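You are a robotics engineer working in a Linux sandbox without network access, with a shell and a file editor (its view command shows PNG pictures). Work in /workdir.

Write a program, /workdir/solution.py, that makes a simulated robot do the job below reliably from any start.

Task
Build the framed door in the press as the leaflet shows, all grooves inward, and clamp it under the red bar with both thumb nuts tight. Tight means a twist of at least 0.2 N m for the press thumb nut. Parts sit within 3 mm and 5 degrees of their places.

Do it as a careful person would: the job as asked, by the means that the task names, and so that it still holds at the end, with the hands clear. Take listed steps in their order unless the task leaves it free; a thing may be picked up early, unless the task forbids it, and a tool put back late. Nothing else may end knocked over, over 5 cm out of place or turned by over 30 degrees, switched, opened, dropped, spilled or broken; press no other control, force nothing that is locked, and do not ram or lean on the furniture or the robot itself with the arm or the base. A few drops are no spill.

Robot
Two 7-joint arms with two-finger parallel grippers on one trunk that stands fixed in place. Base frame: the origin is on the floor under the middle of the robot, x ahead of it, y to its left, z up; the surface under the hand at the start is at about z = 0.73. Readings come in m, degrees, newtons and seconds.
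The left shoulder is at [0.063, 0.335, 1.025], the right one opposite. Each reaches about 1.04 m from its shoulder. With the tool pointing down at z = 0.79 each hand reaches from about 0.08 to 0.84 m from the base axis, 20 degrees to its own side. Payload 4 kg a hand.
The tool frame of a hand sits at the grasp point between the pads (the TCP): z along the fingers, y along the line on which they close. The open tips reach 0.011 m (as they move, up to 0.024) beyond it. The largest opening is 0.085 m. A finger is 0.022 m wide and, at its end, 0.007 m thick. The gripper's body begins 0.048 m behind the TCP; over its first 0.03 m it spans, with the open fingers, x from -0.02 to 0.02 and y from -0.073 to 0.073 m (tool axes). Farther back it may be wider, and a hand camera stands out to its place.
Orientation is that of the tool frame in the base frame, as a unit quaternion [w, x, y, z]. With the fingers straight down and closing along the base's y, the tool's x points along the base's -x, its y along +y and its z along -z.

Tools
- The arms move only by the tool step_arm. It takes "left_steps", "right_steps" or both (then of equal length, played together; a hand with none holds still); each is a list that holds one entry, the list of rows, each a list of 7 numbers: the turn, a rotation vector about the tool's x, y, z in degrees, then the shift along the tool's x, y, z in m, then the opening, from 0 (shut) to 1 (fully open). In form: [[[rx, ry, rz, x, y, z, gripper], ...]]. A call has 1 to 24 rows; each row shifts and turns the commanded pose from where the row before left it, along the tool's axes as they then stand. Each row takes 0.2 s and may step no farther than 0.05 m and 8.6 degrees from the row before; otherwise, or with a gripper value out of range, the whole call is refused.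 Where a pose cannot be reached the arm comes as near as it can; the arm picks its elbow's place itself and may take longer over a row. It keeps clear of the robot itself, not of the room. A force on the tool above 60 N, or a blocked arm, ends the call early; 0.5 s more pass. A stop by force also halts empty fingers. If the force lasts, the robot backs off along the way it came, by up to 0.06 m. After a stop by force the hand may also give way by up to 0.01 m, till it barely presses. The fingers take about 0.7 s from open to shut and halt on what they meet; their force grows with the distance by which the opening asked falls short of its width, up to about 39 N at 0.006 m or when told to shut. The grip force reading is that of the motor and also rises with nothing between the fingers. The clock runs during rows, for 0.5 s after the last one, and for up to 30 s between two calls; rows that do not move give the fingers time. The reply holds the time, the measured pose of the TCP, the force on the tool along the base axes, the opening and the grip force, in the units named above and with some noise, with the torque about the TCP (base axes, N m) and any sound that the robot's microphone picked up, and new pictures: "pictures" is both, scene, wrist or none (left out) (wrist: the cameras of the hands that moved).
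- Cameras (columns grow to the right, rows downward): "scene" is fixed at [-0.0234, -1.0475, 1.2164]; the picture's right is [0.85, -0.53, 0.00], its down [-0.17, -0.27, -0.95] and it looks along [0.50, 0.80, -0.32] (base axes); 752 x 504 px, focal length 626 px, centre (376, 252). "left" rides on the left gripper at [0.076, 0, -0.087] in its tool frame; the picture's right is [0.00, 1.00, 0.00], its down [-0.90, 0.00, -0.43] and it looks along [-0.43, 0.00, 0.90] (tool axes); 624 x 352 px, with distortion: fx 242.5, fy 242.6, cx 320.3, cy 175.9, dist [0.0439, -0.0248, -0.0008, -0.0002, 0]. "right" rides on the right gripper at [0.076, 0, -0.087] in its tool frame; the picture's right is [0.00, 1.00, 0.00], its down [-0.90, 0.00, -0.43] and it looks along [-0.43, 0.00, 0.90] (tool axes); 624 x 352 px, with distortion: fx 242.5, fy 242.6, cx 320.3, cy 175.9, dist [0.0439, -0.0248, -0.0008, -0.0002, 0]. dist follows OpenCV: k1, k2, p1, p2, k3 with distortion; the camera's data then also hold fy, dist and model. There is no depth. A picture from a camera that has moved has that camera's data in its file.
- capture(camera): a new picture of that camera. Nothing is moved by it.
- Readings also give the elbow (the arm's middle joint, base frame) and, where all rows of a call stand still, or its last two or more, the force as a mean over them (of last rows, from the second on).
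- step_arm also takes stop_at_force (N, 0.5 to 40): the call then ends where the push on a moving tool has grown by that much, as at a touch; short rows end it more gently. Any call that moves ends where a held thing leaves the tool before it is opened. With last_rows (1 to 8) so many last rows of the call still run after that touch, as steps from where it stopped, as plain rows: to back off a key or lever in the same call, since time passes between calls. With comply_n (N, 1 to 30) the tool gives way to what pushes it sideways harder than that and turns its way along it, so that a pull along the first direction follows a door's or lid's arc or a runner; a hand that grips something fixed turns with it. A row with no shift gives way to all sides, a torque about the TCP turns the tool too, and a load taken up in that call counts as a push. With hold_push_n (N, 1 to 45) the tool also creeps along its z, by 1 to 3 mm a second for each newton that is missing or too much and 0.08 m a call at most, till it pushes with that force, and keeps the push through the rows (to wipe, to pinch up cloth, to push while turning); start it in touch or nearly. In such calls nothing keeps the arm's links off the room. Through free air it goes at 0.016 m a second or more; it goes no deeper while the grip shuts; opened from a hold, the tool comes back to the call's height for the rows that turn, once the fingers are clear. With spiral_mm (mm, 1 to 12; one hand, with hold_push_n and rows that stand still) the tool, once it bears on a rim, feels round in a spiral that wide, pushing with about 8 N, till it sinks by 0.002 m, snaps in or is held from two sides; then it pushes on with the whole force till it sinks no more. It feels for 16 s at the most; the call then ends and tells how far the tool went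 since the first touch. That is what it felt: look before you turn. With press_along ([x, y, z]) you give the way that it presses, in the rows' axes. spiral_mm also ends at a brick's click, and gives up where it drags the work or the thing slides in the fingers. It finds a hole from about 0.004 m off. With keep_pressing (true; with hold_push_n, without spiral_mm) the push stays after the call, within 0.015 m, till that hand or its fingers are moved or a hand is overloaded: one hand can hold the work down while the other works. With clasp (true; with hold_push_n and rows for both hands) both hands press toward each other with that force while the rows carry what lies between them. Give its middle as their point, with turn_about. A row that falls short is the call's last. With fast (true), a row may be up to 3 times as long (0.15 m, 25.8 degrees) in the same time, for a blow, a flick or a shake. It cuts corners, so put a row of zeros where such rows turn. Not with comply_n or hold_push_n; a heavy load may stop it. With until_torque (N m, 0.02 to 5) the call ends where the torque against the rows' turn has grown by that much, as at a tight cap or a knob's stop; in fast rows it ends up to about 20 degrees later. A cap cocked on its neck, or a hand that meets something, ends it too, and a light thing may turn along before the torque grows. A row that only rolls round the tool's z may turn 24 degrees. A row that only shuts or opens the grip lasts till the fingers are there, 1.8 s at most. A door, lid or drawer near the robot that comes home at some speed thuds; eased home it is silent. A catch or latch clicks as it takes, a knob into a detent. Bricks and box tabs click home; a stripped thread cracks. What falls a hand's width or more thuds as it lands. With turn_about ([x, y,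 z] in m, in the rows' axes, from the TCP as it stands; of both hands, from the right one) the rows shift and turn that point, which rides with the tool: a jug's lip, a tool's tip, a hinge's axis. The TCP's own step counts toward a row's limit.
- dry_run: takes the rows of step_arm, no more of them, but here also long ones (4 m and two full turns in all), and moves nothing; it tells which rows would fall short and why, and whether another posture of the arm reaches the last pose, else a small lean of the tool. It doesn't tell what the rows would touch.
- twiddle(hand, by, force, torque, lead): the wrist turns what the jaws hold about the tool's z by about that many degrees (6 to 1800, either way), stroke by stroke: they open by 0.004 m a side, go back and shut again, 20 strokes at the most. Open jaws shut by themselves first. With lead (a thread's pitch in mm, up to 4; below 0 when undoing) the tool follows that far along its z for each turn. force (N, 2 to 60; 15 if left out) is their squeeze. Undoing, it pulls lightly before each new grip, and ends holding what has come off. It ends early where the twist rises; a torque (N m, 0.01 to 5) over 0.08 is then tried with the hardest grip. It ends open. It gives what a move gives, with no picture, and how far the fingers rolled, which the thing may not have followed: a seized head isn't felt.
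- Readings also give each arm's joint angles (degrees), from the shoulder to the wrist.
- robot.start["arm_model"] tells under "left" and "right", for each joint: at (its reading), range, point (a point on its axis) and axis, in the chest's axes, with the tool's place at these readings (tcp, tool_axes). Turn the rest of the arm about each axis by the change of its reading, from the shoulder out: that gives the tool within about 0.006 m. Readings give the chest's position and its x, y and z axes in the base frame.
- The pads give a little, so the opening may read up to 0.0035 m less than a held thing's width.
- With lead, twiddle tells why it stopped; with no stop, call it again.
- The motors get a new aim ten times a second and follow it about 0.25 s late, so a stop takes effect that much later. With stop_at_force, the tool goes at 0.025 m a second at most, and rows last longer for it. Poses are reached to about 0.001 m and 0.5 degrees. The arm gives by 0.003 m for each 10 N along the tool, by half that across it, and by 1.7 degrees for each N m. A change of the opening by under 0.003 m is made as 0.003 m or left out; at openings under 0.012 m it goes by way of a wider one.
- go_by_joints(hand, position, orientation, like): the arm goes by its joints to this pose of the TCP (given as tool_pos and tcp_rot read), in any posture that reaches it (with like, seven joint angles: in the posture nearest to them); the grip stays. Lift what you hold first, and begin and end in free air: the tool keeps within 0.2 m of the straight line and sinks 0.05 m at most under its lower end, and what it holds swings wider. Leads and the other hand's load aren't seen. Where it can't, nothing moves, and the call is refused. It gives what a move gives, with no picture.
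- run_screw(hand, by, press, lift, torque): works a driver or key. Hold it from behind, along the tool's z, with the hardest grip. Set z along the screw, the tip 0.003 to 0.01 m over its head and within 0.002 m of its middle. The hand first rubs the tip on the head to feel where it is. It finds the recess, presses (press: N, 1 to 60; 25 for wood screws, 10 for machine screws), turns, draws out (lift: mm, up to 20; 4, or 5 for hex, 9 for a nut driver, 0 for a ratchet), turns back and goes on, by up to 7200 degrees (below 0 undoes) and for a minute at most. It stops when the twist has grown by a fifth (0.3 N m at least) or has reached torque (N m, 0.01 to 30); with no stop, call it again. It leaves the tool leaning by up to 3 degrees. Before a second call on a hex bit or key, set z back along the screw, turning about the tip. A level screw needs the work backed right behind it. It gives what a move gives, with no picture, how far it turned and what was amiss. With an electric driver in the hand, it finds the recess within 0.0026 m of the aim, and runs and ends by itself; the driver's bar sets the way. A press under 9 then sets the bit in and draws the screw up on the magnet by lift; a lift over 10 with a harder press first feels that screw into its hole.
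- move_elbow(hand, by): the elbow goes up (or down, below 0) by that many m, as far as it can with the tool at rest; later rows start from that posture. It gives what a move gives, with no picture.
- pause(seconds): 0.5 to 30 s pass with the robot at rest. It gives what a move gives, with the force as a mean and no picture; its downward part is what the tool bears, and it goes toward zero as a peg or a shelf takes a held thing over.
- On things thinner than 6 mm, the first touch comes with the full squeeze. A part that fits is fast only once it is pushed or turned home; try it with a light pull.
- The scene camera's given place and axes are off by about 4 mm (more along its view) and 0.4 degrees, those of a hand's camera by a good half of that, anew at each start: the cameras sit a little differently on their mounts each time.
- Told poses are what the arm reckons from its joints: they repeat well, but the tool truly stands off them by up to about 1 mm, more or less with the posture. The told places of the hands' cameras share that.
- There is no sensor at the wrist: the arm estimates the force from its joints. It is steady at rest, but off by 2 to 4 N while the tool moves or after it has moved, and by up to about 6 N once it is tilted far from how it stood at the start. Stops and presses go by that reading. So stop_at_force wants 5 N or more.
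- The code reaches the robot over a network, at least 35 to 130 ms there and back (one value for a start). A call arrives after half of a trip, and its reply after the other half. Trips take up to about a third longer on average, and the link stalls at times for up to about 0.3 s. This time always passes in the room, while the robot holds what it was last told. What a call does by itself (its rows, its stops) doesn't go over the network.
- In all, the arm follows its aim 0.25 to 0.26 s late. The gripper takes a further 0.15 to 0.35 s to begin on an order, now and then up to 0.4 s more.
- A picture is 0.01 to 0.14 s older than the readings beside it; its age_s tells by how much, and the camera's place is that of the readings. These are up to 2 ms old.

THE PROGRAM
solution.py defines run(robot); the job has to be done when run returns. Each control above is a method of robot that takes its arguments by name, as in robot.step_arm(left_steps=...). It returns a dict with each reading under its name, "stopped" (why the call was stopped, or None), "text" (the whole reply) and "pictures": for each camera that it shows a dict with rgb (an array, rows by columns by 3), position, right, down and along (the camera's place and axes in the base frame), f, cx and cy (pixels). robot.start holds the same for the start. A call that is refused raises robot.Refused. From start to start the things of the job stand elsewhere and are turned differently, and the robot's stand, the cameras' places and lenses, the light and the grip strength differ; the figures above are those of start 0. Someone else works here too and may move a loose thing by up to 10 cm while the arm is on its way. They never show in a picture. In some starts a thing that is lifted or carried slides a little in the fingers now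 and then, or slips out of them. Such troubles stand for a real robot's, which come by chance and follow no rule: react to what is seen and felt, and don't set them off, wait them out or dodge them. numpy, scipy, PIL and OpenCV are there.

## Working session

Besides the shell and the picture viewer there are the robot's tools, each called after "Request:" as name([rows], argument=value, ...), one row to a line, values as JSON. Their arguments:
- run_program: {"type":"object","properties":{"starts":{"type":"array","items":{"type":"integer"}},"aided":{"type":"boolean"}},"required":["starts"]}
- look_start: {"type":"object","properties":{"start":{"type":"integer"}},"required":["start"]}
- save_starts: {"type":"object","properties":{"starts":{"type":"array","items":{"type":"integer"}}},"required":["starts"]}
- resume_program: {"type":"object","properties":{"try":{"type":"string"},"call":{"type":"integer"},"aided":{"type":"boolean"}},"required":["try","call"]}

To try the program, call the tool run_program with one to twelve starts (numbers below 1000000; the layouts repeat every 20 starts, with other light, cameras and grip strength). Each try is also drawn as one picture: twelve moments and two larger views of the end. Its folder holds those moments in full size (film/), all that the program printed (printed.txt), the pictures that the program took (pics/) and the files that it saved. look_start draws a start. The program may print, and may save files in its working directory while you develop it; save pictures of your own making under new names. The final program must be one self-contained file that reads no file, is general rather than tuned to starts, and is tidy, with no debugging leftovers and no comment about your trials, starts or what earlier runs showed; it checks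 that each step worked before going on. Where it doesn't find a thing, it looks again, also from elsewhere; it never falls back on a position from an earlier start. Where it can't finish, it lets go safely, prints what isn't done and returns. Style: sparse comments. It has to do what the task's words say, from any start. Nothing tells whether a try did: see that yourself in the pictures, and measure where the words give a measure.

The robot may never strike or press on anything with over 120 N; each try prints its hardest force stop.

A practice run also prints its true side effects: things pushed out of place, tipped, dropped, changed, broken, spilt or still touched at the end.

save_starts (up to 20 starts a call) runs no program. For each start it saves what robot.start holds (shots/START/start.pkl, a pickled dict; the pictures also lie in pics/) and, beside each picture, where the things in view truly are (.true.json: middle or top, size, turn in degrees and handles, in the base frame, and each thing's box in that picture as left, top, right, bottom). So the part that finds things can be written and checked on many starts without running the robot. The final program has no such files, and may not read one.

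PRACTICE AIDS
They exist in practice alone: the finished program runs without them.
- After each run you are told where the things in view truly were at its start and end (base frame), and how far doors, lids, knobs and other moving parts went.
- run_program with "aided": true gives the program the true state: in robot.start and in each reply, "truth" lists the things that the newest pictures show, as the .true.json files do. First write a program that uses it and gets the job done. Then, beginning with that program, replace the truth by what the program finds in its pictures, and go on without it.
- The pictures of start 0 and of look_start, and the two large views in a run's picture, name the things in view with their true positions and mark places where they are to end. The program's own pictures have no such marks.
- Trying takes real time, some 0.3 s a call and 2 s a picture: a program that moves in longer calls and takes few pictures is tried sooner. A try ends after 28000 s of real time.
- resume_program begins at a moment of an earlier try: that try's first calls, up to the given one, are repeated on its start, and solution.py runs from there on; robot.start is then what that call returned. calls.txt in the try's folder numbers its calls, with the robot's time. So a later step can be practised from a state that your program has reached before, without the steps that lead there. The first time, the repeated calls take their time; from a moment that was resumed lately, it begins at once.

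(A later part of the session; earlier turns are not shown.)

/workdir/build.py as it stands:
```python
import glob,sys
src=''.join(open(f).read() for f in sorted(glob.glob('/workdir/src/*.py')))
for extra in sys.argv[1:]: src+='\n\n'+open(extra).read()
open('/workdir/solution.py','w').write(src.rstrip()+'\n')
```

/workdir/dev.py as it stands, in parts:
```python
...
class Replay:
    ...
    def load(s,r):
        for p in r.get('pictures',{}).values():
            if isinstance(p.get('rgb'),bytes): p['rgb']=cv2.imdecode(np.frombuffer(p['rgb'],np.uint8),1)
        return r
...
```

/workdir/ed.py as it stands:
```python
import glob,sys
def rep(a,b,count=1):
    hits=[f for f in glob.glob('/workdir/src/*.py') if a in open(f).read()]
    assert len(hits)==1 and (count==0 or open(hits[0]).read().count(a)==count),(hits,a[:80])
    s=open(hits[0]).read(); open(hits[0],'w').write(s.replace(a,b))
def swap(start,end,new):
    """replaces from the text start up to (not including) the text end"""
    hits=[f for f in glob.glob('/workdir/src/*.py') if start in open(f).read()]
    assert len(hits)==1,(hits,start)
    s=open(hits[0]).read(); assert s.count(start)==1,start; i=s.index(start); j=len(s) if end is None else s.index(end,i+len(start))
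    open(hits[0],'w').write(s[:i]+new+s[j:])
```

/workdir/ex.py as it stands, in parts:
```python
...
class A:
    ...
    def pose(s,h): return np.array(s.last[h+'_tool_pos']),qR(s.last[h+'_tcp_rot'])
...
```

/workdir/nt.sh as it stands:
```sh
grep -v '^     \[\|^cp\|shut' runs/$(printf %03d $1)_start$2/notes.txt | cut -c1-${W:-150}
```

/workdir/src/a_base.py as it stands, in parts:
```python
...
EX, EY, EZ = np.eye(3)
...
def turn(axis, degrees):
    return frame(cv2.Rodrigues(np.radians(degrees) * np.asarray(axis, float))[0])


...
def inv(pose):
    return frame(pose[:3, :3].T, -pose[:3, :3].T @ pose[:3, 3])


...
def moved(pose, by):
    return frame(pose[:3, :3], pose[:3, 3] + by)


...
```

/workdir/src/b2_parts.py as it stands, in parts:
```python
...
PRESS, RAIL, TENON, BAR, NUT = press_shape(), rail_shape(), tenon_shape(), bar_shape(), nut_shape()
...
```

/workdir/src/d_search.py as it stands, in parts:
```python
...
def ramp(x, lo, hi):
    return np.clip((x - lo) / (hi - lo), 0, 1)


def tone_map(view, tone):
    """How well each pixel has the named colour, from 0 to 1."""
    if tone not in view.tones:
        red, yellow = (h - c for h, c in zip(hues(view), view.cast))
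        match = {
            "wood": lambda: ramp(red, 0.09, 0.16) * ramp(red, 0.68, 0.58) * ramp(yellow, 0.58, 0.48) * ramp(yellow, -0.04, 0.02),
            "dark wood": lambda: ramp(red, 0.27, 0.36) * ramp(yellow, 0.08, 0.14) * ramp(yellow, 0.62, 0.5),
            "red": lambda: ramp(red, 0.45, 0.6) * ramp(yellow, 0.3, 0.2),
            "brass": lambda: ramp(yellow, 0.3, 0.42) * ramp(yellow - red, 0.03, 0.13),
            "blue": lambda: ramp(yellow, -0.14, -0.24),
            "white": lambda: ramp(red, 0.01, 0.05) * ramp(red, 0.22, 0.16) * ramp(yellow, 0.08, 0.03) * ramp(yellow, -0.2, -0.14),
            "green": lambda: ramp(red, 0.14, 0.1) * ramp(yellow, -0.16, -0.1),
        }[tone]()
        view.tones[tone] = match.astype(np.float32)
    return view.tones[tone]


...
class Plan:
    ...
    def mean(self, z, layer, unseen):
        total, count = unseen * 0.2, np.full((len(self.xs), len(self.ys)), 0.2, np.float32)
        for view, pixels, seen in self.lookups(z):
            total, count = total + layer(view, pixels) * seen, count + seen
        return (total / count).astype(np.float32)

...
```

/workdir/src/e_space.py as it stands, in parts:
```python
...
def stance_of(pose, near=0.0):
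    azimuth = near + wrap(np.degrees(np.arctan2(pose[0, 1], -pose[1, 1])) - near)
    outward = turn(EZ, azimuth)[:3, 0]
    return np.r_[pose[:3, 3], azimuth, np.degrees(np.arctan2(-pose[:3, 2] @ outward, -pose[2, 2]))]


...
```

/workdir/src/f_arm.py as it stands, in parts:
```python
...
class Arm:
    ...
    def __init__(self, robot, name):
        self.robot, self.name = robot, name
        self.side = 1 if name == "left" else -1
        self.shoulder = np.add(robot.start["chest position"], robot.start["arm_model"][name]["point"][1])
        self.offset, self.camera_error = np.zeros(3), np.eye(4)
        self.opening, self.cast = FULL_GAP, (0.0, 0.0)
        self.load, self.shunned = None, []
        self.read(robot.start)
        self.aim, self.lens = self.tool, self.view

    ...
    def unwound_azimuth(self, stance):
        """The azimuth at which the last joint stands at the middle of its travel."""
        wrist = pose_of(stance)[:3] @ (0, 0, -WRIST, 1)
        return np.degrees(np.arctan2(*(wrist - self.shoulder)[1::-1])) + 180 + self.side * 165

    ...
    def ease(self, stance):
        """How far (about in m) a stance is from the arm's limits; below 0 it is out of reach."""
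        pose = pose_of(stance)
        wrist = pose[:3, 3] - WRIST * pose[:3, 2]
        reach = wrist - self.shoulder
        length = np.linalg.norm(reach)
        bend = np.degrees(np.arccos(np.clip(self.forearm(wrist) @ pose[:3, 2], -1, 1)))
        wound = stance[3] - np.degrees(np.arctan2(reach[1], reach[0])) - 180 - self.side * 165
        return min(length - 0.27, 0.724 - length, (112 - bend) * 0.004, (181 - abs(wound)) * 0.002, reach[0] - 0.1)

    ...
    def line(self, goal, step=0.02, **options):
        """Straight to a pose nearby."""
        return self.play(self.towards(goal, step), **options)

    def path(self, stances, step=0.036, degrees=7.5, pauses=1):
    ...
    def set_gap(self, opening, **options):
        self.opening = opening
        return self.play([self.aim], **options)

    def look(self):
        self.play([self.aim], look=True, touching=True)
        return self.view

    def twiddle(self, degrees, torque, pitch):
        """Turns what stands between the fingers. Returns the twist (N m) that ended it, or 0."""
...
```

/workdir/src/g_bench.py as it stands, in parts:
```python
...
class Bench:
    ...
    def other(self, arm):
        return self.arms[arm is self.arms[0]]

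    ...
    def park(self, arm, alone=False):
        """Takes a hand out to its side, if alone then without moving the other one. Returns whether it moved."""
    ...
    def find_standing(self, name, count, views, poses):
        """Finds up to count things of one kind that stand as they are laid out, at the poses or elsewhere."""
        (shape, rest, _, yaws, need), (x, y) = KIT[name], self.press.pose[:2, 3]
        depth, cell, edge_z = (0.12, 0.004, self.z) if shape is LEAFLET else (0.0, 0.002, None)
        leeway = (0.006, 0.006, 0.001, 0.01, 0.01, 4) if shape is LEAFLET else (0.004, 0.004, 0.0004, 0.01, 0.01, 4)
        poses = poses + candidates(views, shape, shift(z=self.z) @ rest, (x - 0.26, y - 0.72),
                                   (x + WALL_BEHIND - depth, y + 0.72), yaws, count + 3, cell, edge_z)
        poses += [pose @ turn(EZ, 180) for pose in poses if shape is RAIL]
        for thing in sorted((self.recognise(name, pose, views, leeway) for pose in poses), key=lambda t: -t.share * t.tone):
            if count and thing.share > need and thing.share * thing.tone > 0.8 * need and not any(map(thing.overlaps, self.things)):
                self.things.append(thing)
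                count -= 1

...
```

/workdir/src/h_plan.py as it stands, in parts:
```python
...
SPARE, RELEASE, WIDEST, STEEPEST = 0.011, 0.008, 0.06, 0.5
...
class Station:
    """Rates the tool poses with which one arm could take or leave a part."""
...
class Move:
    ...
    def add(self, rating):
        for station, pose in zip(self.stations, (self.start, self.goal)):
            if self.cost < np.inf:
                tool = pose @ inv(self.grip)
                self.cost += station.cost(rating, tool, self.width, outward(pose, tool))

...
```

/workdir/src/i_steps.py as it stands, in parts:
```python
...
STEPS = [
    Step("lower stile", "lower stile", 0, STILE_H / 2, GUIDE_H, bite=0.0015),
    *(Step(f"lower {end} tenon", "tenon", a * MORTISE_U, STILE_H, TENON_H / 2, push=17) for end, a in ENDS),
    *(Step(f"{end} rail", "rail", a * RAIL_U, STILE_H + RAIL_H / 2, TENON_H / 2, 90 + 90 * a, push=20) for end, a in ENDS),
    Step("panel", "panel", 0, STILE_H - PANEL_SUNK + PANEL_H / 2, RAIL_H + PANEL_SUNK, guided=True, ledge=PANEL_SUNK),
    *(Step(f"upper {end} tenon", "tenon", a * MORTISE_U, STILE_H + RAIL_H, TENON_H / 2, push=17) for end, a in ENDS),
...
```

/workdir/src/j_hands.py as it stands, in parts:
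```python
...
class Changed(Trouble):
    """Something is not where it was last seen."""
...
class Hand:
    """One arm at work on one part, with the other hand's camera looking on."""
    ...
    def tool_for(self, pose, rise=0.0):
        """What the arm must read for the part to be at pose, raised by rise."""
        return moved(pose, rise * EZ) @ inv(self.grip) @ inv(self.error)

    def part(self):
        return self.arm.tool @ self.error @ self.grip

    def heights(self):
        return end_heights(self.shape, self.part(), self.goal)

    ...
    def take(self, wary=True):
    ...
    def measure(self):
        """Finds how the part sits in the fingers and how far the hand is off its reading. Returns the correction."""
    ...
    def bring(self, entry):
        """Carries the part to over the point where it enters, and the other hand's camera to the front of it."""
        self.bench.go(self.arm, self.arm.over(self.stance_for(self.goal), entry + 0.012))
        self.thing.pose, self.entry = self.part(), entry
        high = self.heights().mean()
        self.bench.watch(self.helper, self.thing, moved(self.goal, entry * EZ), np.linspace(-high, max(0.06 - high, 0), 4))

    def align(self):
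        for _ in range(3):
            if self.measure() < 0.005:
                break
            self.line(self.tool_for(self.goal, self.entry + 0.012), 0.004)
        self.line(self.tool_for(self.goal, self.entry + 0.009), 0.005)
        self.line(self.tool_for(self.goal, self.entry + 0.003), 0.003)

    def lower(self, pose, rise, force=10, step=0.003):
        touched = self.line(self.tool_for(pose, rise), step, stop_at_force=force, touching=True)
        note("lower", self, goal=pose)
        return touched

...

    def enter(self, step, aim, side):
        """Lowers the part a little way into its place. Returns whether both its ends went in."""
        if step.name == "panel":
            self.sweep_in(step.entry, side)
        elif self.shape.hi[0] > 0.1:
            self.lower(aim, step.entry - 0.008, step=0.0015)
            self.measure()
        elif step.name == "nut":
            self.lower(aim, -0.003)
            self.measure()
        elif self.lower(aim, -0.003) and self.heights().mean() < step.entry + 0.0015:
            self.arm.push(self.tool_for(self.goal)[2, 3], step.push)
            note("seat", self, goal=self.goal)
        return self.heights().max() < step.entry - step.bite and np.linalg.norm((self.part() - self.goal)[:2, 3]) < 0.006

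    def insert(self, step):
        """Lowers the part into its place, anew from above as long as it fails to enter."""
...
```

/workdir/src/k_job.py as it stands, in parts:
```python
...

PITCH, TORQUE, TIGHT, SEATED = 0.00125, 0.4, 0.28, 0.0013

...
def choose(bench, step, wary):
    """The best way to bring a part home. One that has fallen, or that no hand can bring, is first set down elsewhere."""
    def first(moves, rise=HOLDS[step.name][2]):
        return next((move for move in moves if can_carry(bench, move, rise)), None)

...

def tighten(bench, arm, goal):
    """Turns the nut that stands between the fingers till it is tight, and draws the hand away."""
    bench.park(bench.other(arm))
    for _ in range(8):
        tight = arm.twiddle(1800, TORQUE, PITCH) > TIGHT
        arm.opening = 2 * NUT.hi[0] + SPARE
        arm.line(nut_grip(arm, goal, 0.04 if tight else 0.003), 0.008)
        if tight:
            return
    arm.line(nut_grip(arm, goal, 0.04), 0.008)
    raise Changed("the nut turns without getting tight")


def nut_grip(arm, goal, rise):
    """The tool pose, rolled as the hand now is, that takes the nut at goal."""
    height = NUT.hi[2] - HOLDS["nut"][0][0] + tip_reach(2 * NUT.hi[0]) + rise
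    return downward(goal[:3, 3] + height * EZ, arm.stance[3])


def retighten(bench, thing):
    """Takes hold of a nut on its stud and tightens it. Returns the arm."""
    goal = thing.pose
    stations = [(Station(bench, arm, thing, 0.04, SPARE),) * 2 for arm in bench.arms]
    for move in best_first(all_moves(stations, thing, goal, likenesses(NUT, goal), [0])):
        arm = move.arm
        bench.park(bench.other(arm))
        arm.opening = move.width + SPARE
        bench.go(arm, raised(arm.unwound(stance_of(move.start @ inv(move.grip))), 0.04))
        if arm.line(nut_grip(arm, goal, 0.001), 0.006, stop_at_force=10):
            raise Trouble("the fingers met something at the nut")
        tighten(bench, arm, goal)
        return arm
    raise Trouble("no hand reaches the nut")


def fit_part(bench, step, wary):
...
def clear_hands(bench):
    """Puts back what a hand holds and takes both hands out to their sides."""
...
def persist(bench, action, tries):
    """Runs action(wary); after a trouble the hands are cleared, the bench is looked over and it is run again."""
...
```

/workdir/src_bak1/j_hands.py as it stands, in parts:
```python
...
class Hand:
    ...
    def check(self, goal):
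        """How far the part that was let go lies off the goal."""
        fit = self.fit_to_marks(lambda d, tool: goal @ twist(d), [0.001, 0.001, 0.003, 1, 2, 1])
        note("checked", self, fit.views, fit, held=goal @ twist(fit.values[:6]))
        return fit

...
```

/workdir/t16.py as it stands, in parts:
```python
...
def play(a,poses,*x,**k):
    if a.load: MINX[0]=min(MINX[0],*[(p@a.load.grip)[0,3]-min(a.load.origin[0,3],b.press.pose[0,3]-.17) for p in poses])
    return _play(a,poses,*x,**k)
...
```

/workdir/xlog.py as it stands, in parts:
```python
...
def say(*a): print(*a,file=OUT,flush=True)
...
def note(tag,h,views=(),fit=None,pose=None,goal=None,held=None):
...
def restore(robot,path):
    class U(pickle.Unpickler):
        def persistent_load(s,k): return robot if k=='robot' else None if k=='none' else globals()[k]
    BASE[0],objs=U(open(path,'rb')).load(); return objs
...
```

```bash
cd /workdir && cat > t38.py <<'EOF'
import pickle,glob,numpy as np
for d in sorted(glob.glob('runs/02[013]_start*')):
    L=pickle.load(open(d+'/log.pkl','rb')); o=[]; last={}
    if not any(n=='twiddle' for n,k,r in L): continue
    for i,(n,k,r) in enumerate(L):
        if n=='twiddle': o.append(f"{k['hand'][0]}{r.get('fingers rolled'):.0f}{'!' if r.get('stopped') else ''}")
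        elif r.get('truth') and r.get('pictures'):
            for t in r['truth']:
                if 'nut' in t['name'] and t['centre'][2]>.96 and t['centre'][2]<.98:
                    key=t['centre'][1]>-.1; v=(t['centre'][2],t['yaw'])
                    if last.get(key)!=v: o.append(('L' if key else 'R')+str(v)); last[key]=v
    print(d[5:],*o)
EOF
python t38.py | cut -c1-420; cat runs/021_start54/printed.txt | tail -3; ls runs/021_start54; grep -n "twiddle\|until_torque" x*.py | head
```

```text
020_start40 R(0.977, -106.0) r1030 r720 r656 r1! R(0.969, -110.0) L(0.977, 159.0) r970 r900 r296! L(0.969, 146.0) r291!
021_start46 r820 r720 r658! R(0.969, -2.0) l1010 l720 l600 l174! L(0.969, -3.0) r49!
021_start47 r940 r720 r501! R(0.969, -52.0) r50! r0! r196! r166! r209! r127! r167! r167!
021_start48 r1000 r720 r452! R(0.969, -71.0) l820 l720 l657! L(0.969, -168.0) r160!
021_start49 r1020 r720 r424! R(0.969, 156.0) l980 l720 l600 l493! L(0.969, 131.0) r271!
021_start50 r980 r720 r451! R(0.969, 32.0) l1000 l720 l450! L(0.969, -94.0) r17!
021_start53 r1000 r720 r480 r1! R(0.969, 167.0) l830 l720 l605! L(0.969, 95.0) r11!
021_start54 r840 r720 r659 r426! R(0.969, -37.0) r950 r710 r600 r711 r720 r2! L(0.969, 121.0) r661 r239!
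021_start56 r830 r720 r605! R(0.969, -167.0) l1030 l730 l399! L(0.969, 179.0) r2!
023_start60 R(0.977, -131.0) r1010 r720 r600 r29! R(0.969, -136.0) L(0.977, -93.0) r940 r720 r501! L(0.969, -105.0) r52!
023_start61 R(0.977, 168.0) r1030 r750 r373! R(0.969, 161.0)
023_start65 R(0.977, -98.0) r950 r720 r475! R(0.969, -102.0)
The door is built and clamped.
calls.txt
cp_0.pkl
cp_1.pkl
cp_10.pkl
cp_11.pkl
cp_2.pkl
cp_3.pkl
cp_4.pkl
cp_5.pkl
cp_6.pkl
cp_7.pkl
cp_8.pkl
cp_9.pkl
film
film.png
log.pkl
notes.txt
pics
printed.txt
sights.pkl
solution.py
```

```bash
cd /workdir && cat > e2.py <<'EOF'
from ed import *
rep('''        self.shoulder = np.add(robot.start["chest position"], robot.start["arm_model"][name]["point"][1])
''','''        first, second = robot.start["arm_model"][name]["point"][:2]
        self.shoulder = np.add(robot.start["chest position"], (*first[:2], second[2]))
''')
rep("0.724 - length","0.731 - length")
rep('''"brass": lambda: ramp(yellow, 0.3, 0.42) * ramp(yellow - red, 0.03, 0.13),''',
'''"brass": lambda: np.maximum(ramp(yellow, 0.3, 0.42) * ramp(yellow - red, 0.03, 0.13), glare(view)),''')
rep('''def tone_map(view, tone):''','''def glare(view):
    """Where the light's reflection on brass has driven red and green to their limit."""
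    red, green, blue = cv2.GaussianBlur(view.rgb, (0, 0), 0.8).transpose(2, 0, 1)
    return ramp(np.minimum(red, green), 225, 245) * ramp(green - blue, 10, 30)


def tone_map(view, tone):''')
rep('''            if count and thing.share > need and thing.share * thing.tone > 0.8 * need and not any(map(thing.overlaps, self.things)):
''','''            clear = thing.share > need and thing.share * thing.tone > 0.8 * need
            if count and clear and thing.pose[2, 3] > self.z + rest[2, 3] - 0.0025 and not any(map(thing.overlaps, self.things)):
''')
EOF
python e2.py && cat > x6.py <<'EOF'
def nuty(arm):
    t=[t for t in arm.reply.get('truth',[]) if 'nut' in t['name'] and np.hypot(*(np.array(t['centre'])-arm.tool[:3,3])[:2])<.02]
    return t and (t[0]['centre'][2],t[0]['yaw'])
def feel(arm,goal,step,n,limit=.6):
    arm.opening=2*NUT.hi[0]+SPARE; arm.line(nut_grip(arm,goal,.003),.008)
    mid=arm.unwound_azimuth(arm.stance)
    arm.play(arm.path([np.r_[arm.stance[:3],mid+90,0]]))
    arm.line(nut_grip(arm,goal,.003),.008); arm.look(); say('open',arm.reply[arm.name+'_moment'],nuty(arm))
    arm.set_gap(0.0); arm.look(); m0=arm.reply[arm.name+'_moment'][2]; say('shut',arm.reply[arm.name+'_moment'],nuty(arm),arm.reply[arm.name+'_gripper_force'])
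    for i in range(n):
        arm.play([arm.aim@turn(EZ,step)],look=True,touching=True); m=arm.reply[arm.name+'_moment'][2]
        say('  roll',(i+1)*step,round(arm.stance[3]-mid-90,1),round(m-m0,2),nuty(arm),arm.force.round().tolist())
        if abs(m-m0)>limit: break
    arm.set_gap(2*NUT.hi[0]+SPARE,touching=True); arm.look(); say('open',arm.reply[arm.name+'_moment'],nuty(arm))
N=[0]
def tighten(bench,arm,goal):
    bench.park(bench.other(arm)); arm.look(); say('begin',nuty(arm)); N[0]+=1
    def tw(by,tq):
        r=arm.twiddle(by,tq,PITCH); arm.opening=2*NUT.hi[0]+SPARE; arm.line(nut_grip(arm,goal,.003),.008); arm.look(); say('  ->',r,nuty(arm)); return r
    if N[0]==1:
        tw(1800,.3); tw(1800,.3); tw(500,.3)
        feel(arm,goal,8,26); feel(arm,goal,3,16)
        tw(1800,.3); tw(1800,.3); tw(1800,.4)
    else:
        for _ in range(8):
            if tw(1800,.3): break
        feel(arm,goal,2,16)
    arm.line(nut_grip(arm,goal,.03),.008)
def _run(robot):
    bench,=restore(robot,'/workdir/runs/024_start71/cp_10.pkl')
    for a in bench.arms: a.shoulder=np.array([.06,a.side*.33,1.0247])
    for step in STEPS[10:]: persist(bench,lambda wary: fit_part(bench,step,wary),2)
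    clear_hands(bench)
EOF
python build.py xlog.py x6.py; grep "^cp 1[01]" runs/024_start71/notes.txt
```

```text
cp 10 call 348
cp 11 call 391
```

Request:
resume_program(try="024_start71", call=348, aided=true)

```text
start 71: the program ran to its end; ended at 663 s after 12 calls; force stops 0; side effects: frame nut1 is still touched; picture: runs/026_start71/film.png
truly, at the start (base frame, m): door stile middle [0.446, -0.021, 0.752], turned 85.0 degrees; door stile middle [0.445, -0.338, 0.752], turned -94.0 degrees; door rail middle [0.492, 0.189, 0.78], turned 67.0 degrees; door rail middle [0.654, 0.302, 0.78], turned -98.0 degrees; loose tenon middle [0.569, 0.219, 0.755], turned -90.0 degrees; loose tenon middle [0.57, 0.167, 0.755], turned -90.0 degrees; loose tenon middle [0.57, 0.115, 0.755], turned -90.0 degrees; loose tenon middle [0.57, 0.063, 0.755], turned -90.0 degrees; centre panel middle [0.715, -0.537, 0.793], turned -52.0 degrees; clamp bar middle [0.526, -0.257, 0.741], turned -84.0 degrees; press thumb nut middle [0.537, -0.581, 0.739], turned 70.0 degrees; press thumb nut middle [0.611, -0.618, 0.739], turned -177.0 degrees
truly, at the end (base frame, m): door stile middle [0.633, -0.18, 0.77], turned -90.0 degrees; door stile middle [0.634, -0.18, 0.915], turned 90.0 degrees; door rail middle [0.633, -0.307, 0.843], turned 90.0 degrees; door rail middle [0.633, -0.052, 0.843], turned -90.0 degrees; centre panel middle [0.633, -0.179, 0.842], turned -90.0 degrees; clamp bar middle [0.633, -0.18, 0.949], turned 90.0 degrees; press thumb nut middle [0.537, -0.581, 0.739], turned 70.0 degrees; press thumb nut middle [0.634, -0.358, 1.01], turned -67.0 degrees; panel holder middle [0.715, -0.537, 0.742], turned -52.0 degrees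; clamp peg middle [0.341, 0.637, 0.76], turned -90.0 degrees; clamp peg middle [0.341, 0.733, 0.76], turned -90.0 degrees
FAILED
```

```bash
cd /workdir && cut -c1-190 runs/026_start71/notes.txt
```

```text
== right nut right [-110.   -0.]
5 hover nut r d[0.6 0.2 -0.1 0 0 0] 88/89
8 shut nut r gap25.2 F[1.0 0 0] 
Traceback (most recent call last):
  File "solution.py", line 2216, in run
    try: _run(Logged(robot))
  File "solution.py", line 2278, in _run
    for step in STEPS[10:]: persist(bench,lambda wary: fit_part(bench,step,wary),2)
  File "solution.py", line 2155, in persist
    return action(wary)
  File "solution.py", line 2278, in <lambda>
    for step in STEPS[10:]: persist(bench,lambda wary: fit_part(bench,step,wary),2)
  File "solution.py", line 2116, in fit_part
    hand.bring(step.entry)
  File "solution.py", line 1832, in bring
    self.bench.watch(self.helper, self.thing, moved(self.goal, entry * EZ), np.linspace(-high, max(0.06 - high, 0), 4))
  File "solution.py", line 1298, in watch
    framed = arm.lens.shows(arm.lens.pixels(place(inv(pose_of(stance) @ MOUNT), points)), 12)
AttributeError: 'NoneType' object has no attribute 'shows'
```

```bash
cd /workdir && sed -i 's/    for a in bench.arms: a.shoulder=np.array(\[.06,a.side\*.33,1.0247\])/    for a in bench.arms: a.shoulder=np.array([.06,a.side*.33,1.0247]); a.robot=robot; a.lens=a.look()/' x6.py && python build.py xlog.py x6.py && tail -5 x6.py
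```

```text
def _run(robot):
    bench,=restore(robot,'/workdir/runs/024_start71/cp_10.pkl')
    for a in bench.arms: a.shoulder=np.array([.06,a.side*.33,1.0247]); a.robot=robot; a.lens=a.look()
    for step in STEPS[10:]: persist(bench,lambda wary: fit_part(bench,step,wary),2)
    clear_hands(bench)
```

Request:
resume_program(try="024_start71", call=348, aided=true)

```text
start 71: the program ran to its end; ended at 1385 s after 176 calls; force stops 0; side effects: none; picture: runs/027_start71/film.png
truly, at the start (base frame, m): door stile middle [0.446, -0.021, 0.752], turned 85.0 degrees; door stile middle [0.445, -0.338, 0.752], turned -94.0 degrees; door rail middle [0.492, 0.189, 0.78], turned 67.0 degrees; door rail middle [0.654, 0.302, 0.78], turned -98.0 degrees; loose tenon middle [0.569, 0.219, 0.755], turned -90.0 degrees; loose tenon middle [0.57, 0.167, 0.755], turned -90.0 degrees; loose tenon middle [0.57, 0.115, 0.755], turned -90.0 degrees; loose tenon middle [0.57, 0.063, 0.755], turned -90.0 degrees; centre panel middle [0.715, -0.537, 0.793], turned -52.0 degrees; clamp bar middle [0.526, -0.257, 0.741], turned -84.0 degrees; press thumb nut middle [0.537, -0.581, 0.739], turned 70.0 degrees; press thumb nut middle [0.611, -0.618, 0.739], turned -177.0 degrees
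truly, at the end (base frame, m): door stile middle [0.633, -0.18, 0.77], turned -90.0 degrees; door stile middle [0.634, -0.18, 0.915], turned 90.0 degrees; door rail middle [0.633, -0.307, 0.843], turned 90.0 degrees; door rail middle [0.633, -0.052, 0.843], turned -90.0 degrees; centre panel middle [0.633, -0.179, 0.842], turned -90.0 degrees; clamp bar middle [0.634, -0.18, 0.949], turned 90.0 degrees; press thumb nut middle [0.633, -0.002, 0.969], turned -135.0 degrees; press thumb nut middle [0.633, -0.358, 0.969], turned -76.0 degrees; clamp peg middle [0.341, 0.637, 0.76], turned -90.0 degrees; clamp peg middle [0.341, 0.733, 0.76], turned -90.0 degrees
```

```bash
cd /workdir && cut -c1-190 runs/027_start71/notes.txt
```

```text
== right nut right [-110.   -0.]
7 hover nut r d[0.4 0.1 0 0 0 0] 89/89
10 shut nut r gap25.2 F[2.0 -1.0 2.0] 
   wide [0.0, 0.0, 0.0, 0.0, 0.0, 0.0] 0.78 0.78 0.406 0.406
18 measure nut r 44/55 23/31 v[0.1 -0.1 -0.6 0 -1.3 0]
21 lower nut r off[0.5 -0.7 8.0 0.3 0 -0.1] gap25.2 F[2.0 0 -1.0] row 8 
   wide [0.0, 0.0, 0.0, 0.0, 0.0, 0.0] 0.86 0.86 0.373 0.373
23 measure nut r 50/54 21/29 v[0.6 0.1 -0.5 0 -0.9 0]
begin (0.977, -67.0)
twiddle 780.0 None [22.6]
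  -> 0.0 (0.974, -125.0)
twiddle 730.0 None [20.9]
  -> 0.0 (0.972, -135.0)
twiddle 500.0 None [20.2]
  -> 0.0 (0.97, 85.0)
open [-0.29, 0.26, -0.11] (0.97, 85.0)
shut [-0.28, 0.32, -0.11] (0.97, 85.0) 33.7
  roll 8 -8.0 -0.06 (0.97, 77.0) [-1.0, 2.0, 1.0]
  roll 16 -15.6 -0.01 (0.97, 69.0) [0.0, 1.0, 0.0]
  roll 24 -23.8 0.0 (0.97, 61.0) [3.0, 0.0, 2.0]
  roll 32 -31.9 0.1 (0.97, 53.0) [0.0, 1.0, -0.0]
  roll 40 -39.9 0.01 (0.97, 45.0) [1.0, 0.0, 1.0]
  roll 48 -47.7 0.06 (0.97, 37.0) [2.0, 1.0, 1.0]
  roll 56 -55.6 0.07 (0.97, 30.0) [3.0, 2.0, -1.0]
  roll 64 -63.9 0.15 (0.97, 21.0) [4.0, 1.0, -0.0]
  roll 72 -71.8 -0.03 (0.97, 13.0) [1.0, 1.0, -1.0]
  roll 80 -79.8 -0.02 (0.97, 5.0) [2.0, 2.0, 1.0]
  roll 88 -87.8 0.06 (0.97, -2.0) [2.0, 0.0, -0.0]
  roll 96 -95.8 -0.04 (0.97, -10.0) [3.0, 1.0, -1.0]
  roll 104 -103.9 0.01 (0.97, -19.0) [1.0, 0.0, -0.0]
  roll 112 -111.7 -0.12 (0.97, -26.0) [2.0, 1.0, 1.0]
  roll 120 -119.7 -0.05 (0.969, -34.0) [2.0, 2.0, -2.0]
  roll 128 -127.8 -0.04 (0.969, -42.0) [1.0, 2.0, -2.0]
  roll 136 -135.8 0.05 (0.969, -50.0) [1.0, 3.0, -3.0]
  roll 144 -143.9 0.0 (0.969, -58.0) [0.0, 0.0, -5.0]
  roll 152 -151.4 0.29 (0.969, -64.0) [1.0, 1.0, -2.0]
  roll 160 -159.2 0.39 (0.969, -69.0) [1.0, 0.0, -2.0]
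  roll 168 -167.6 0.22 (0.969, -69.0) [2.0, -1.0, -1.0]
  roll 176 -175.6 -0.02 (0.969, -69.0) [2.0, -1.0, -0.0]
  roll 184 -183.7 -0.06 (0.969, -69.0) [1.0, 2.0, -0.0]
  roll 192 -191.4 0.36 (0.969, -70.0) [0.0, 0.0, -0.0]
  roll 200 -199.7 0.1 (0.969, -70.0) [1.0, 0.0, 0.0]
  roll 208 -207.7 0.04 (0.969, -70.0) [1.0, 3.0, 2.0]
open [0.02, 0.51, -0.12] (0.969, -70.0)
open [-0.34, 0.43, -0.1] (0.969, -70.0)
shut [-0.07, 0.34, -0.15] (0.969, -70.0) 33.9
  roll 3 -3.4 0.07 (0.969, -70.0) [-1.0, 2.0, -1.0]
  roll 6 -5.9 0.31 (0.969, -70.0) [-2.0, 1.0, 0.0]
  roll 9 -8.8 0.28 (0.969, -70.0) [-1.0, 1.0, -5.0]
  roll 12 -11.7 0.48 (0.969, -70.0) [-2.0, -1.0, 0.0]
  roll 15 -14.9 0.27 (0.969, -70.0) [2.0, 1.0, -3.0]
  roll 18 -18.2 0.21 (0.969, -71.0) [-1.0, 1.0, -0.0]
  roll 21 -21.3 0.21 (0.969, -71.0) [0.0, 1.0, -2.0]
  roll 24 -24.2 0.31 (0.969, -71.0) [-3.0, -1.0, 0.0]
  roll 27 -27.2 0.15 (0.969, -71.0) [0.0, 1.0, -1.0]
  roll 30 -30.3 0.22 (0.969, -71.0) [0.0, 2.0, -3.0]
  roll 33 -33.4 0.1 (0.969, -71.0) [3.0, 1.0, -1.0]
  roll 36 -36.5 0.1 (0.969, -71.0) [0.0, 2.0, -2.0]
  roll 39 -39.1 0.39 (0.969, -71.0) [-0.0, 1.0, -0.0]
  roll 42 -41.7 0.35 (0.969, -71.0) [-0.0, 1.0, -0.0]
  roll 45 -45.2 0.19 (0.969, -71.0) [1.0, 1.0, -1.0]
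  roll 48 -48.1 0.27 (0.969, -71.0) [2.0, -3.0, 1.0]
open [0.07, 0.45, -0.12] (0.969, -71.0)
twiddle 258.0 the twist at the wrist rose to the torque asked for [22.7]
  -> 0.3 (0.969, -73.0)
twiddle 162.0 the twist at the wrist rose to the torque asked for [21.6]
  -> 0.3 (0.969, -73.0)
twiddle 691.0 None [21.7]
  -> 0.0 (0.969, -76.0)
109 checked nut r 84/86 94/108 v[0.3 -1.2 0.2 0.8 0.8 0]
== left nut right [130.   0.]
115 hover nut r d[0.1 -0.1 -0.1 0 0 0] 88/89
118 shut nut r gap25.5 F[0 1.0 -1.0] 
   wide [-1.4, 0.0, 1.4, 0.0, -2.6, 0.0] 0.84 0.84 0.406 0.408
126 measure nut r 43/55 76/86 v[-0.2 -0.2 0.3 0 -1.8 0]
129 lower nut r off[-0.6 -0.7 7.8 0.3 -0.1 0] gap25.2 F[-1.0 4.0 0] row 8 
131 measure nut r 49/55 76/85 v[0.4 0 0.1 0 -1.3 0]
begin (0.977, -123.0)
twiddle 980.0 None [25.1]
  -> 0.0 (0.973, -26.0)
twiddle 720.0 None [20.0]
  -> 0.0 (0.971, -26.0)
twiddle 450.0 the twist at the wrist rose to the torque asked for [20.7]
  -> 0.3 (0.969, -134.0)
open [-0.04, 0.3, -0.01] (0.969, -134.0)
shut [-0.38, 0.3, 0.05] (0.969, -134.0) 33.6
  roll 2 -1.5 0.06 (0.969, -134.0) [0.0, -3.0, 1.0]
  roll 4 -3.4 -0.1 (0.969, -134.0) [0.0, 0.0, 1.0]
  roll 6 -5.9 -0.17 (0.969, -134.0) [2.0, -0.0, 2.0]
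  roll 8 -7.9 -0.14 (0.969, -134.0) [-2.0, -3.0, 1.0]
  roll 10 -10.2 -0.2 (0.969, -134.0) [1.0, -3.0, -0.0]
  roll 12 -11.6 -0.17 (0.969, -134.0) [0.0, -2.0, 0.0]
  roll 14 -13.4 0.13 (0.969, -134.0) [-2.0, -2.0, 2.0]
  roll 16 -15.3 0.14 (0.969, -134.0) [-1.0, 2.0, -1.0]
  roll 18 -17.3 0.15 (0.969, -134.0) [-0.0, 2.0, 0.0]
  roll 20 -19.4 0.17 (0.969, -134.0) [0.0, 1.0, 1.0]
  roll 22 -21.2 0.27 (0.969, -135.0) [1.0, -1.0, 2.0]
  roll 24 -23.4 0.32 (0.969, -135.0) [1.0, 1.0, 2.0]
  roll 26 -25.8 0.14 (0.969, -135.0) [2.0, 2.0, 0.0]
  roll 28 -27.5 0.12 (0.969, -135.0) [3.0, 3.0, 1.0]
  roll 30 -29.4 0.05 (0.969, -135.0) [2.0, 2.0, 0.0]
  roll 32 -31.5 0.06 (0.969, -135.0) [3.0, -1.0, -2.0]
open [0.0, 0.55, 0.0] (0.969, -135.0)
172 checked nut r 76/85 92/102 v[-0.1 -0.4 -0.2 0 -1.4 0]
```

```bash
cd /workdir
W=170 bash nt.sh 24 69 | awk '/== right nut|aside right nut/{f=1} f' | grep -v wide | head -60; cat > t38.py <<'EOF'
import pickle,glob,numpy as np
for d in sorted(glob.glob('runs/02[14]_start*')):
    L=pickle.load(open(d+'/log.pkl','rb'))
    print(d[5:],[max(r.get(h+'_gripper_force',0) for n,k,r in L) for h in ('left','right')],end='; ')
EOF
python t38.py; cat sv.py
```

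```text
== right nut right [70.  0.]
394 hover nut r d[-0.1 -0.5 0.1 0 0 0] 89/89
404 measure nut r 41/55 20/39 v[1.1 0.1 -1.4 0 0.1 0]
407 lower nut r off[0.1 0.3 17.1 0.6 -0.1 0] gap26.0 F[0 -1.0 0] row 5 
409 measure nut r 40/54 15/33 v[-0.2 0 0.2 0 -0.2 0]
412 measure nut r 40/54 16/37 v[-0.1 -0.1 -0.7 0 0.1 0]
415 lower nut r off[-0.1 -0.1 16.7 0.2 0 -0.1] gap26.0 F[1.0 -3.0 0] row 5 
417 measure nut r 42/55 13/33 v[-0.2 0 0.2 0 -0.2 0]
420 measure nut r 41/55 17/37 v[0.1 0 -0.5 0 0.2 0]
423 lower nut r off[-0.2 -1.1 16.9 0.5 0.3 -0.1] gap26.0 F[0 -4.0 0] row 5 
425 measure nut r 39/55 15/37 v[-0.1 0.1 0 0 -0.1 0]
428 measure nut r 41/56 16/37 v[0.2 -0.1 -0.7 0 0.5 0]
431 lower nut r off[0 1.1 16.8 0.4 0.1 0] gap26.0 F[0 -2.0 2.0] row 5 
433 measure nut r 45/56 9/33 v[-0.2 -0.1 0.1 0 0.2 0]
436 measure nut r 45/57 17/37 v[0.3 0 -0.9 0 0.6 0]
439 lower nut r off[-1.2 -0.3 16.9 0 0.2 0] gap26.0 F[-1.0 -2.0 1.0] row 5 
441 measure nut r 44/57 11/33 v[-0.2 -0.2 0.2 0 0.2 0]
444 measure nut r 44/57 19/38 v[0.2 0.1 -0.8 0 0.3 0]
447 lower nut r off[0.9 0 16.9 0.4 0.1 0] gap26.0 F[-2.0 -4.0 0] row 5 
449 measure nut r 44/57 12/32 v[-0.5 -0.1 0.5 0 -0.4 0]
TROUBLE 450 the right nut does not go in
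460 measure nut r 35/57 73/92 v[-0.6 0 0.6 0 -0.1 0]
462 lower nut r off[-0.7 -1.0 0.3 -0.2 0.3 -0.1] gap26.0 F[-2.0 -2.0 0] row 8 
   stray nut (array([ 0.484, -0.529,  0.739]), array([-0.03,  0.  ,  1.  ]), np.float64(0.95), np.int64(330), np.float32(0.99))
496 survey missing []
== right nut right [-110.   -0.]
499 hover nut r d[-0.9 0.3 0 0 0 0] 88/89
509 measure nut r 42/53 21/31 v[0.7 0 -1.2 0 -0.5 0]
512 lower nut r off[-0.1 0.5 9.4 0.1 -0.1 -0.3] gap26.0 F[1.0 0 3.0] row 8 
514 measure nut r 45/53 19/30 v[-0.1 -0.1 0.2 0 -0.2 0]
twiddle 780.0 None [25.1]
twiddle 720.0 None [20.2]
twiddle 712.0 None [21.4]
twiddle 478.0 None [21.9]
twiddle 406.0 None [22.0]
twiddle 223.0 the twist at the wrist rose to the torque asked for [22.4]
532 checked nut r 84/89 97/109 v[-0.3 0.3 0.4 -0.3 -0.7 0]
== aside left nut right [  0.77  -0.54   0.76 120.    15.  ] [ 4.8e-01 -1.0e-02  7.6e-01 -8.0e+01  1.5e+01] [0. 0. 1.] 2.87
538 hover nut r d[0.2 -0.8 0 0 0 0] 90/97
550 measure nut r 52/69 91/96 v[0.3 -0.3 0.8 0 0.2 0]
552 lower nut r off[-0.8 0.6 0.6 -0.3 0 0.1] gap25.6 F[0 -1.0 2.0] row 8 
== left nut left [450.   0.]
560 hover nut l d[1.1 1.1 0.1 0 0 0] 89/89
571 measure nut l 49/54 34/55 v[0 -0.2 0.1 0 -1.8 0]
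574 lower nut l off[0.3 0.7 5.7 -0.2 -0.1 0] gap25.6 F[0 2.0 -1.0] row 8 
576 measure nut l 44/52 42/50 v[0.5 -0.2 -1.0 0 -1.6 0]
twiddle 1000.0 None [22.6]
twiddle 720.0 None [21.1]
twiddle 506.0 None [20.9]
twiddle 318.0 None [22.0]
twiddle 348.0 None [22.9]
twiddle 171.0 the twist at the wrist rose to the torque asked for [22.0]
595 checked nut l 81/89 99/110 v[0.2 0.6 0.1 0.1 0.8 0]
twiddle 360.0 the twist at the wrist rose to the torque asked for [20.3]
021_start45 [36.5, 36.6]; 021_start46 [37.5, 37.3]; 021_start47 [41.5, 41.6]; 021_start48 [36.7, 36.7]; 021_start49 [31.3, 31.6]; 021_start50 [45.7, 45.5]; 021_start51 [41.1, 41.3]; 021_start52 [37.5, 37.6]; 021_start53 [39.4, 39.5]; 021_start54 [33.9, 33.5]; 021_start55 [41.4, 41.4]; 021_start56 [43.8, 43.4]; 024_start66 [40.5, 40.6]; 024_start67 [44.4, 44.7]; 024_start68 [34.3, 34.5]; 024_start69 [37.6, 37.8]; 024_start70 [38.5, 38.5]; 024_start71 [34.5, 34.5]; 024_start72 [35.2, 35.4]; 024_start73 [37.6, 37.6]; 024_start74 [43.4, 43.5]; 024_start75 [34.4, 34.5]; 024_start76 [31.7, 31.4]; 024_start77 [37.6, 37.4]; exec(open('dev.py').read())
# sv.py run[_start] scale cols box|-|auto calls[a|b][r]...
a=sys.argv[1].split('_'); d=glob.glob(f'runs/{int(a[0]):03d}_*'+(a[1] if len(a)>1 else ''))[0]; k=int(sys.argv[2]); ims=[]
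S=sights(d)
for c in sys.argv[5:]:
    raw='r' in c
    for s in S:
        if s['call']!=int(c.rstrip('abr')) or ('a' in c and s['k']) or ('b' in c and not s['k']): continue
        v=s['view']; T=[(sh,s['pose'] if i==s['index'] else p) for i,(n,sh,p,f) in enumerate(s['things']) if i==s['index'] or (f and n!='stand')]
        if sys.argv[4]=='-': box=None
        elif sys.argv[4][0]=='z':
            w=int(sys.argv[4][1:]); sh=SH(s['name']); c0=v.project(place(s['pose'],(0,0,sh.lo[2]*.7))); c0=np.clip(c0,(w,w*.75),(624-w,352-w*.75)); box=[int(c0[0]-w),int(c0[1]-w*.75),int(c0[0]+w),int(c0[1]+w*.75)]
        else: box=[int(x) for x in sys.argv[4].split(',')]
        ims.append(draw(v,[] if raw else T,k,box,mask=not raw))
sheet(ims,'v/a.png',int(sys.argv[3]),1)
```

```bash
cd /workdir && python sv.py 24_69 4 4 z40 404r 404 409r 409 509r 509
```

```text
(no output)
```

View /workdir/v/a.png

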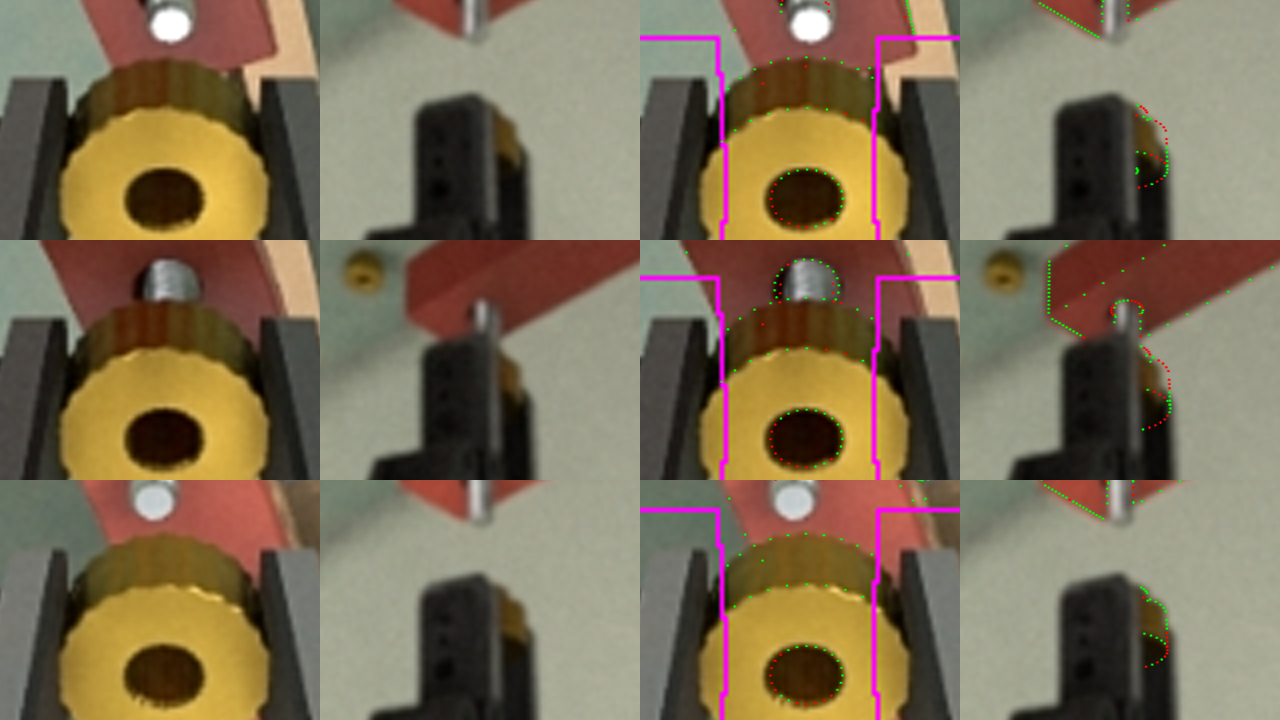

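```bash
cd /workdir && cat > e2.py <<'EOF'
from ed import *
rep('''    def enter(self, step, aim, side):''','''    def feel_round(self, middle):
        """Slides a nut that rests on its stud's tip round in widening rings, pressing lightly, till it sinks."""
        high = self.heights().mean()
        for radius, angle in itertools.product((0.0016, 0.0032), np.radians(range(0, 360, 40))):
            aim = moved(middle, radius * np.array([np.cos(angle), np.sin(angle), 0]))
            self.line(self.tool_for(aim, high - 0.004), 0.002, touching=True)
            note("feel", self, goal=self.goal)
            if self.heights().mean() < high - 0.002:
                return self.lower(moved(aim, (self.part() - aim)[:3, 3] * (1, 1, 0)), -0.003)

    def enter(self, step, aim, side):''')
rep('''            self.lower(aim, -0.003)
            self.measure()
        elif self.lower''','''            self.lower(aim, -0.003)
            if self.heights().mean() > step.entry - step.bite:
                self.feel_round(aim)
            self.measure()
        elif self.lower''')
swap('''def tighten(bench, arm, goal):''','''def nut_grip''','''def tighten(bench, arm, goal):
    """Turns the nut that stands between the fingers till it has twice been felt to be tight, and draws the hand away."""
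    bench.park(bench.other(arm))
    tight = 0
    for _ in range(14):
        tight += arm.twiddle(1800, TORQUE, PITCH) > TIGHT
        arm.opening = 2 * NUT.hi[0] + SPARE
        if tight == 2:
            break
        arm.line(nut_grip(arm, goal, 0.003), 0.008)
    arm.line(nut_grip(arm, goal, OVER_NUT), 0.008)
    if tight < 2:
        raise Changed("the nut turns without getting tight")


''')
rep("PITCH, TORQUE, TIGHT, SEATED = 0.00125, 0.4, 0.28, 0.0013","PITCH, TORQUE, TIGHT = 0.00125, 0.34, 0.26\nSEATED, OVER_NUT = 0.0013, 0.03")
rep("Station(bench, arm, thing, 0.04, SPARE),) * 2","Station(bench, arm, thing, OVER_NUT, SPARE),) * 2")
rep("stance_of(move.start @ inv(move.grip))), 0.04))","stance_of(move.start @ inv(move.grip))), OVER_NUT))")
EOF
python e2.py && cat > x6.py <<'EOF'
def _run(robot):
    bench,=restore(robot,'/workdir/runs/024_start71/cp_10.pkl')
    for a in bench.arms: a.shoulder=np.array([.06,a.side*.33,1.0247]); a.robot=robot; a.lens=a.look()
    step=STEPS[10]; move=choose(bench,step,True); h=Hand(bench,move); h.take(); h.bring(step.entry)
    for r,ang in ((1.5,0),(1.5,180),(2,90),(2,270),(2.5,45),(2.5,200),(3.5,130),(3.5,310)):
        h.align(); say('### off',r,ang)
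        aim=moved(h.goal,r*1e-3*turn(EZ,ang)[:3,0]); h.line(h.tool_for(aim,step.entry+.003),.003)
        say('### in',h.enter(step,aim,1),[(t['centre'],t['tilt']) for t in h.arm.reply.get('truth',[]) if 'nut' in t['name'] and t['centre'][2]>.9])
        h.line(moved(h.arm.aim,(step.entry+.012-h.heights().min())*EZ),.004)
    h.insert(step); h.thing.pose,h.arm.load=h.part(),None; tighten(bench,h.arm,h.goal)
    clear_hands(bench)
EOF
python build.py xlog.py x6.py
```

```text
(no output)
```

Request:
resume_program(try="024_start71", call=348, aided=true)

```text
start 71: the program ran to its end; ended at 1121 s after 187 calls; force stops 0; side effects: none; picture: runs/028_start71/film.png
truly, at the start (base frame, m): door stile middle [0.446, -0.021, 0.752], turned 85.0 degrees; door stile middle [0.445, -0.338, 0.752], turned -94.0 degrees; door rail middle [0.492, 0.189, 0.78], turned 67.0 degrees; door rail middle [0.654, 0.302, 0.78], turned -98.0 degrees; loose tenon middle [0.569, 0.219, 0.755], turned -90.0 degrees; loose tenon middle [0.57, 0.167, 0.755], turned -90.0 degrees; loose tenon middle [0.57, 0.115, 0.755], turned -90.0 degrees; loose tenon middle [0.57, 0.063, 0.755], turned -90.0 degrees; centre panel middle [0.715, -0.537, 0.793], turned -52.0 degrees; clamp bar middle [0.526, -0.257, 0.741], turned -84.0 degrees; press thumb nut middle [0.537, -0.581, 0.739], turned 70.0 degrees; press thumb nut middle [0.611, -0.618, 0.739], turned -177.0 degrees
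truly, at the end (base frame, m): door stile middle [0.633, -0.18, 0.77], turned -90.0 degrees; door stile middle [0.634, -0.18, 0.915], turned 90.0 degrees; door rail middle [0.633, -0.307, 0.843], turned 90.0 degrees; door rail middle [0.633, -0.052, 0.843], turned -90.0 degrees; centre panel middle [0.633, -0.179, 0.842], turned -90.0 degrees; clamp bar middle [0.634, -0.18, 0.949], turned 90.0 degrees; press thumb nut middle [0.537, -0.581, 0.739], turned 70.0 degrees; press thumb nut middle [0.633, -0.358, 0.969], turned -70.0 degrees; clamp peg middle [0.341, 0.637, 0.76], turned -90.0 degrees; clamp peg middle [0.341, 0.733, 0.76], turned -90.0 degrees
```

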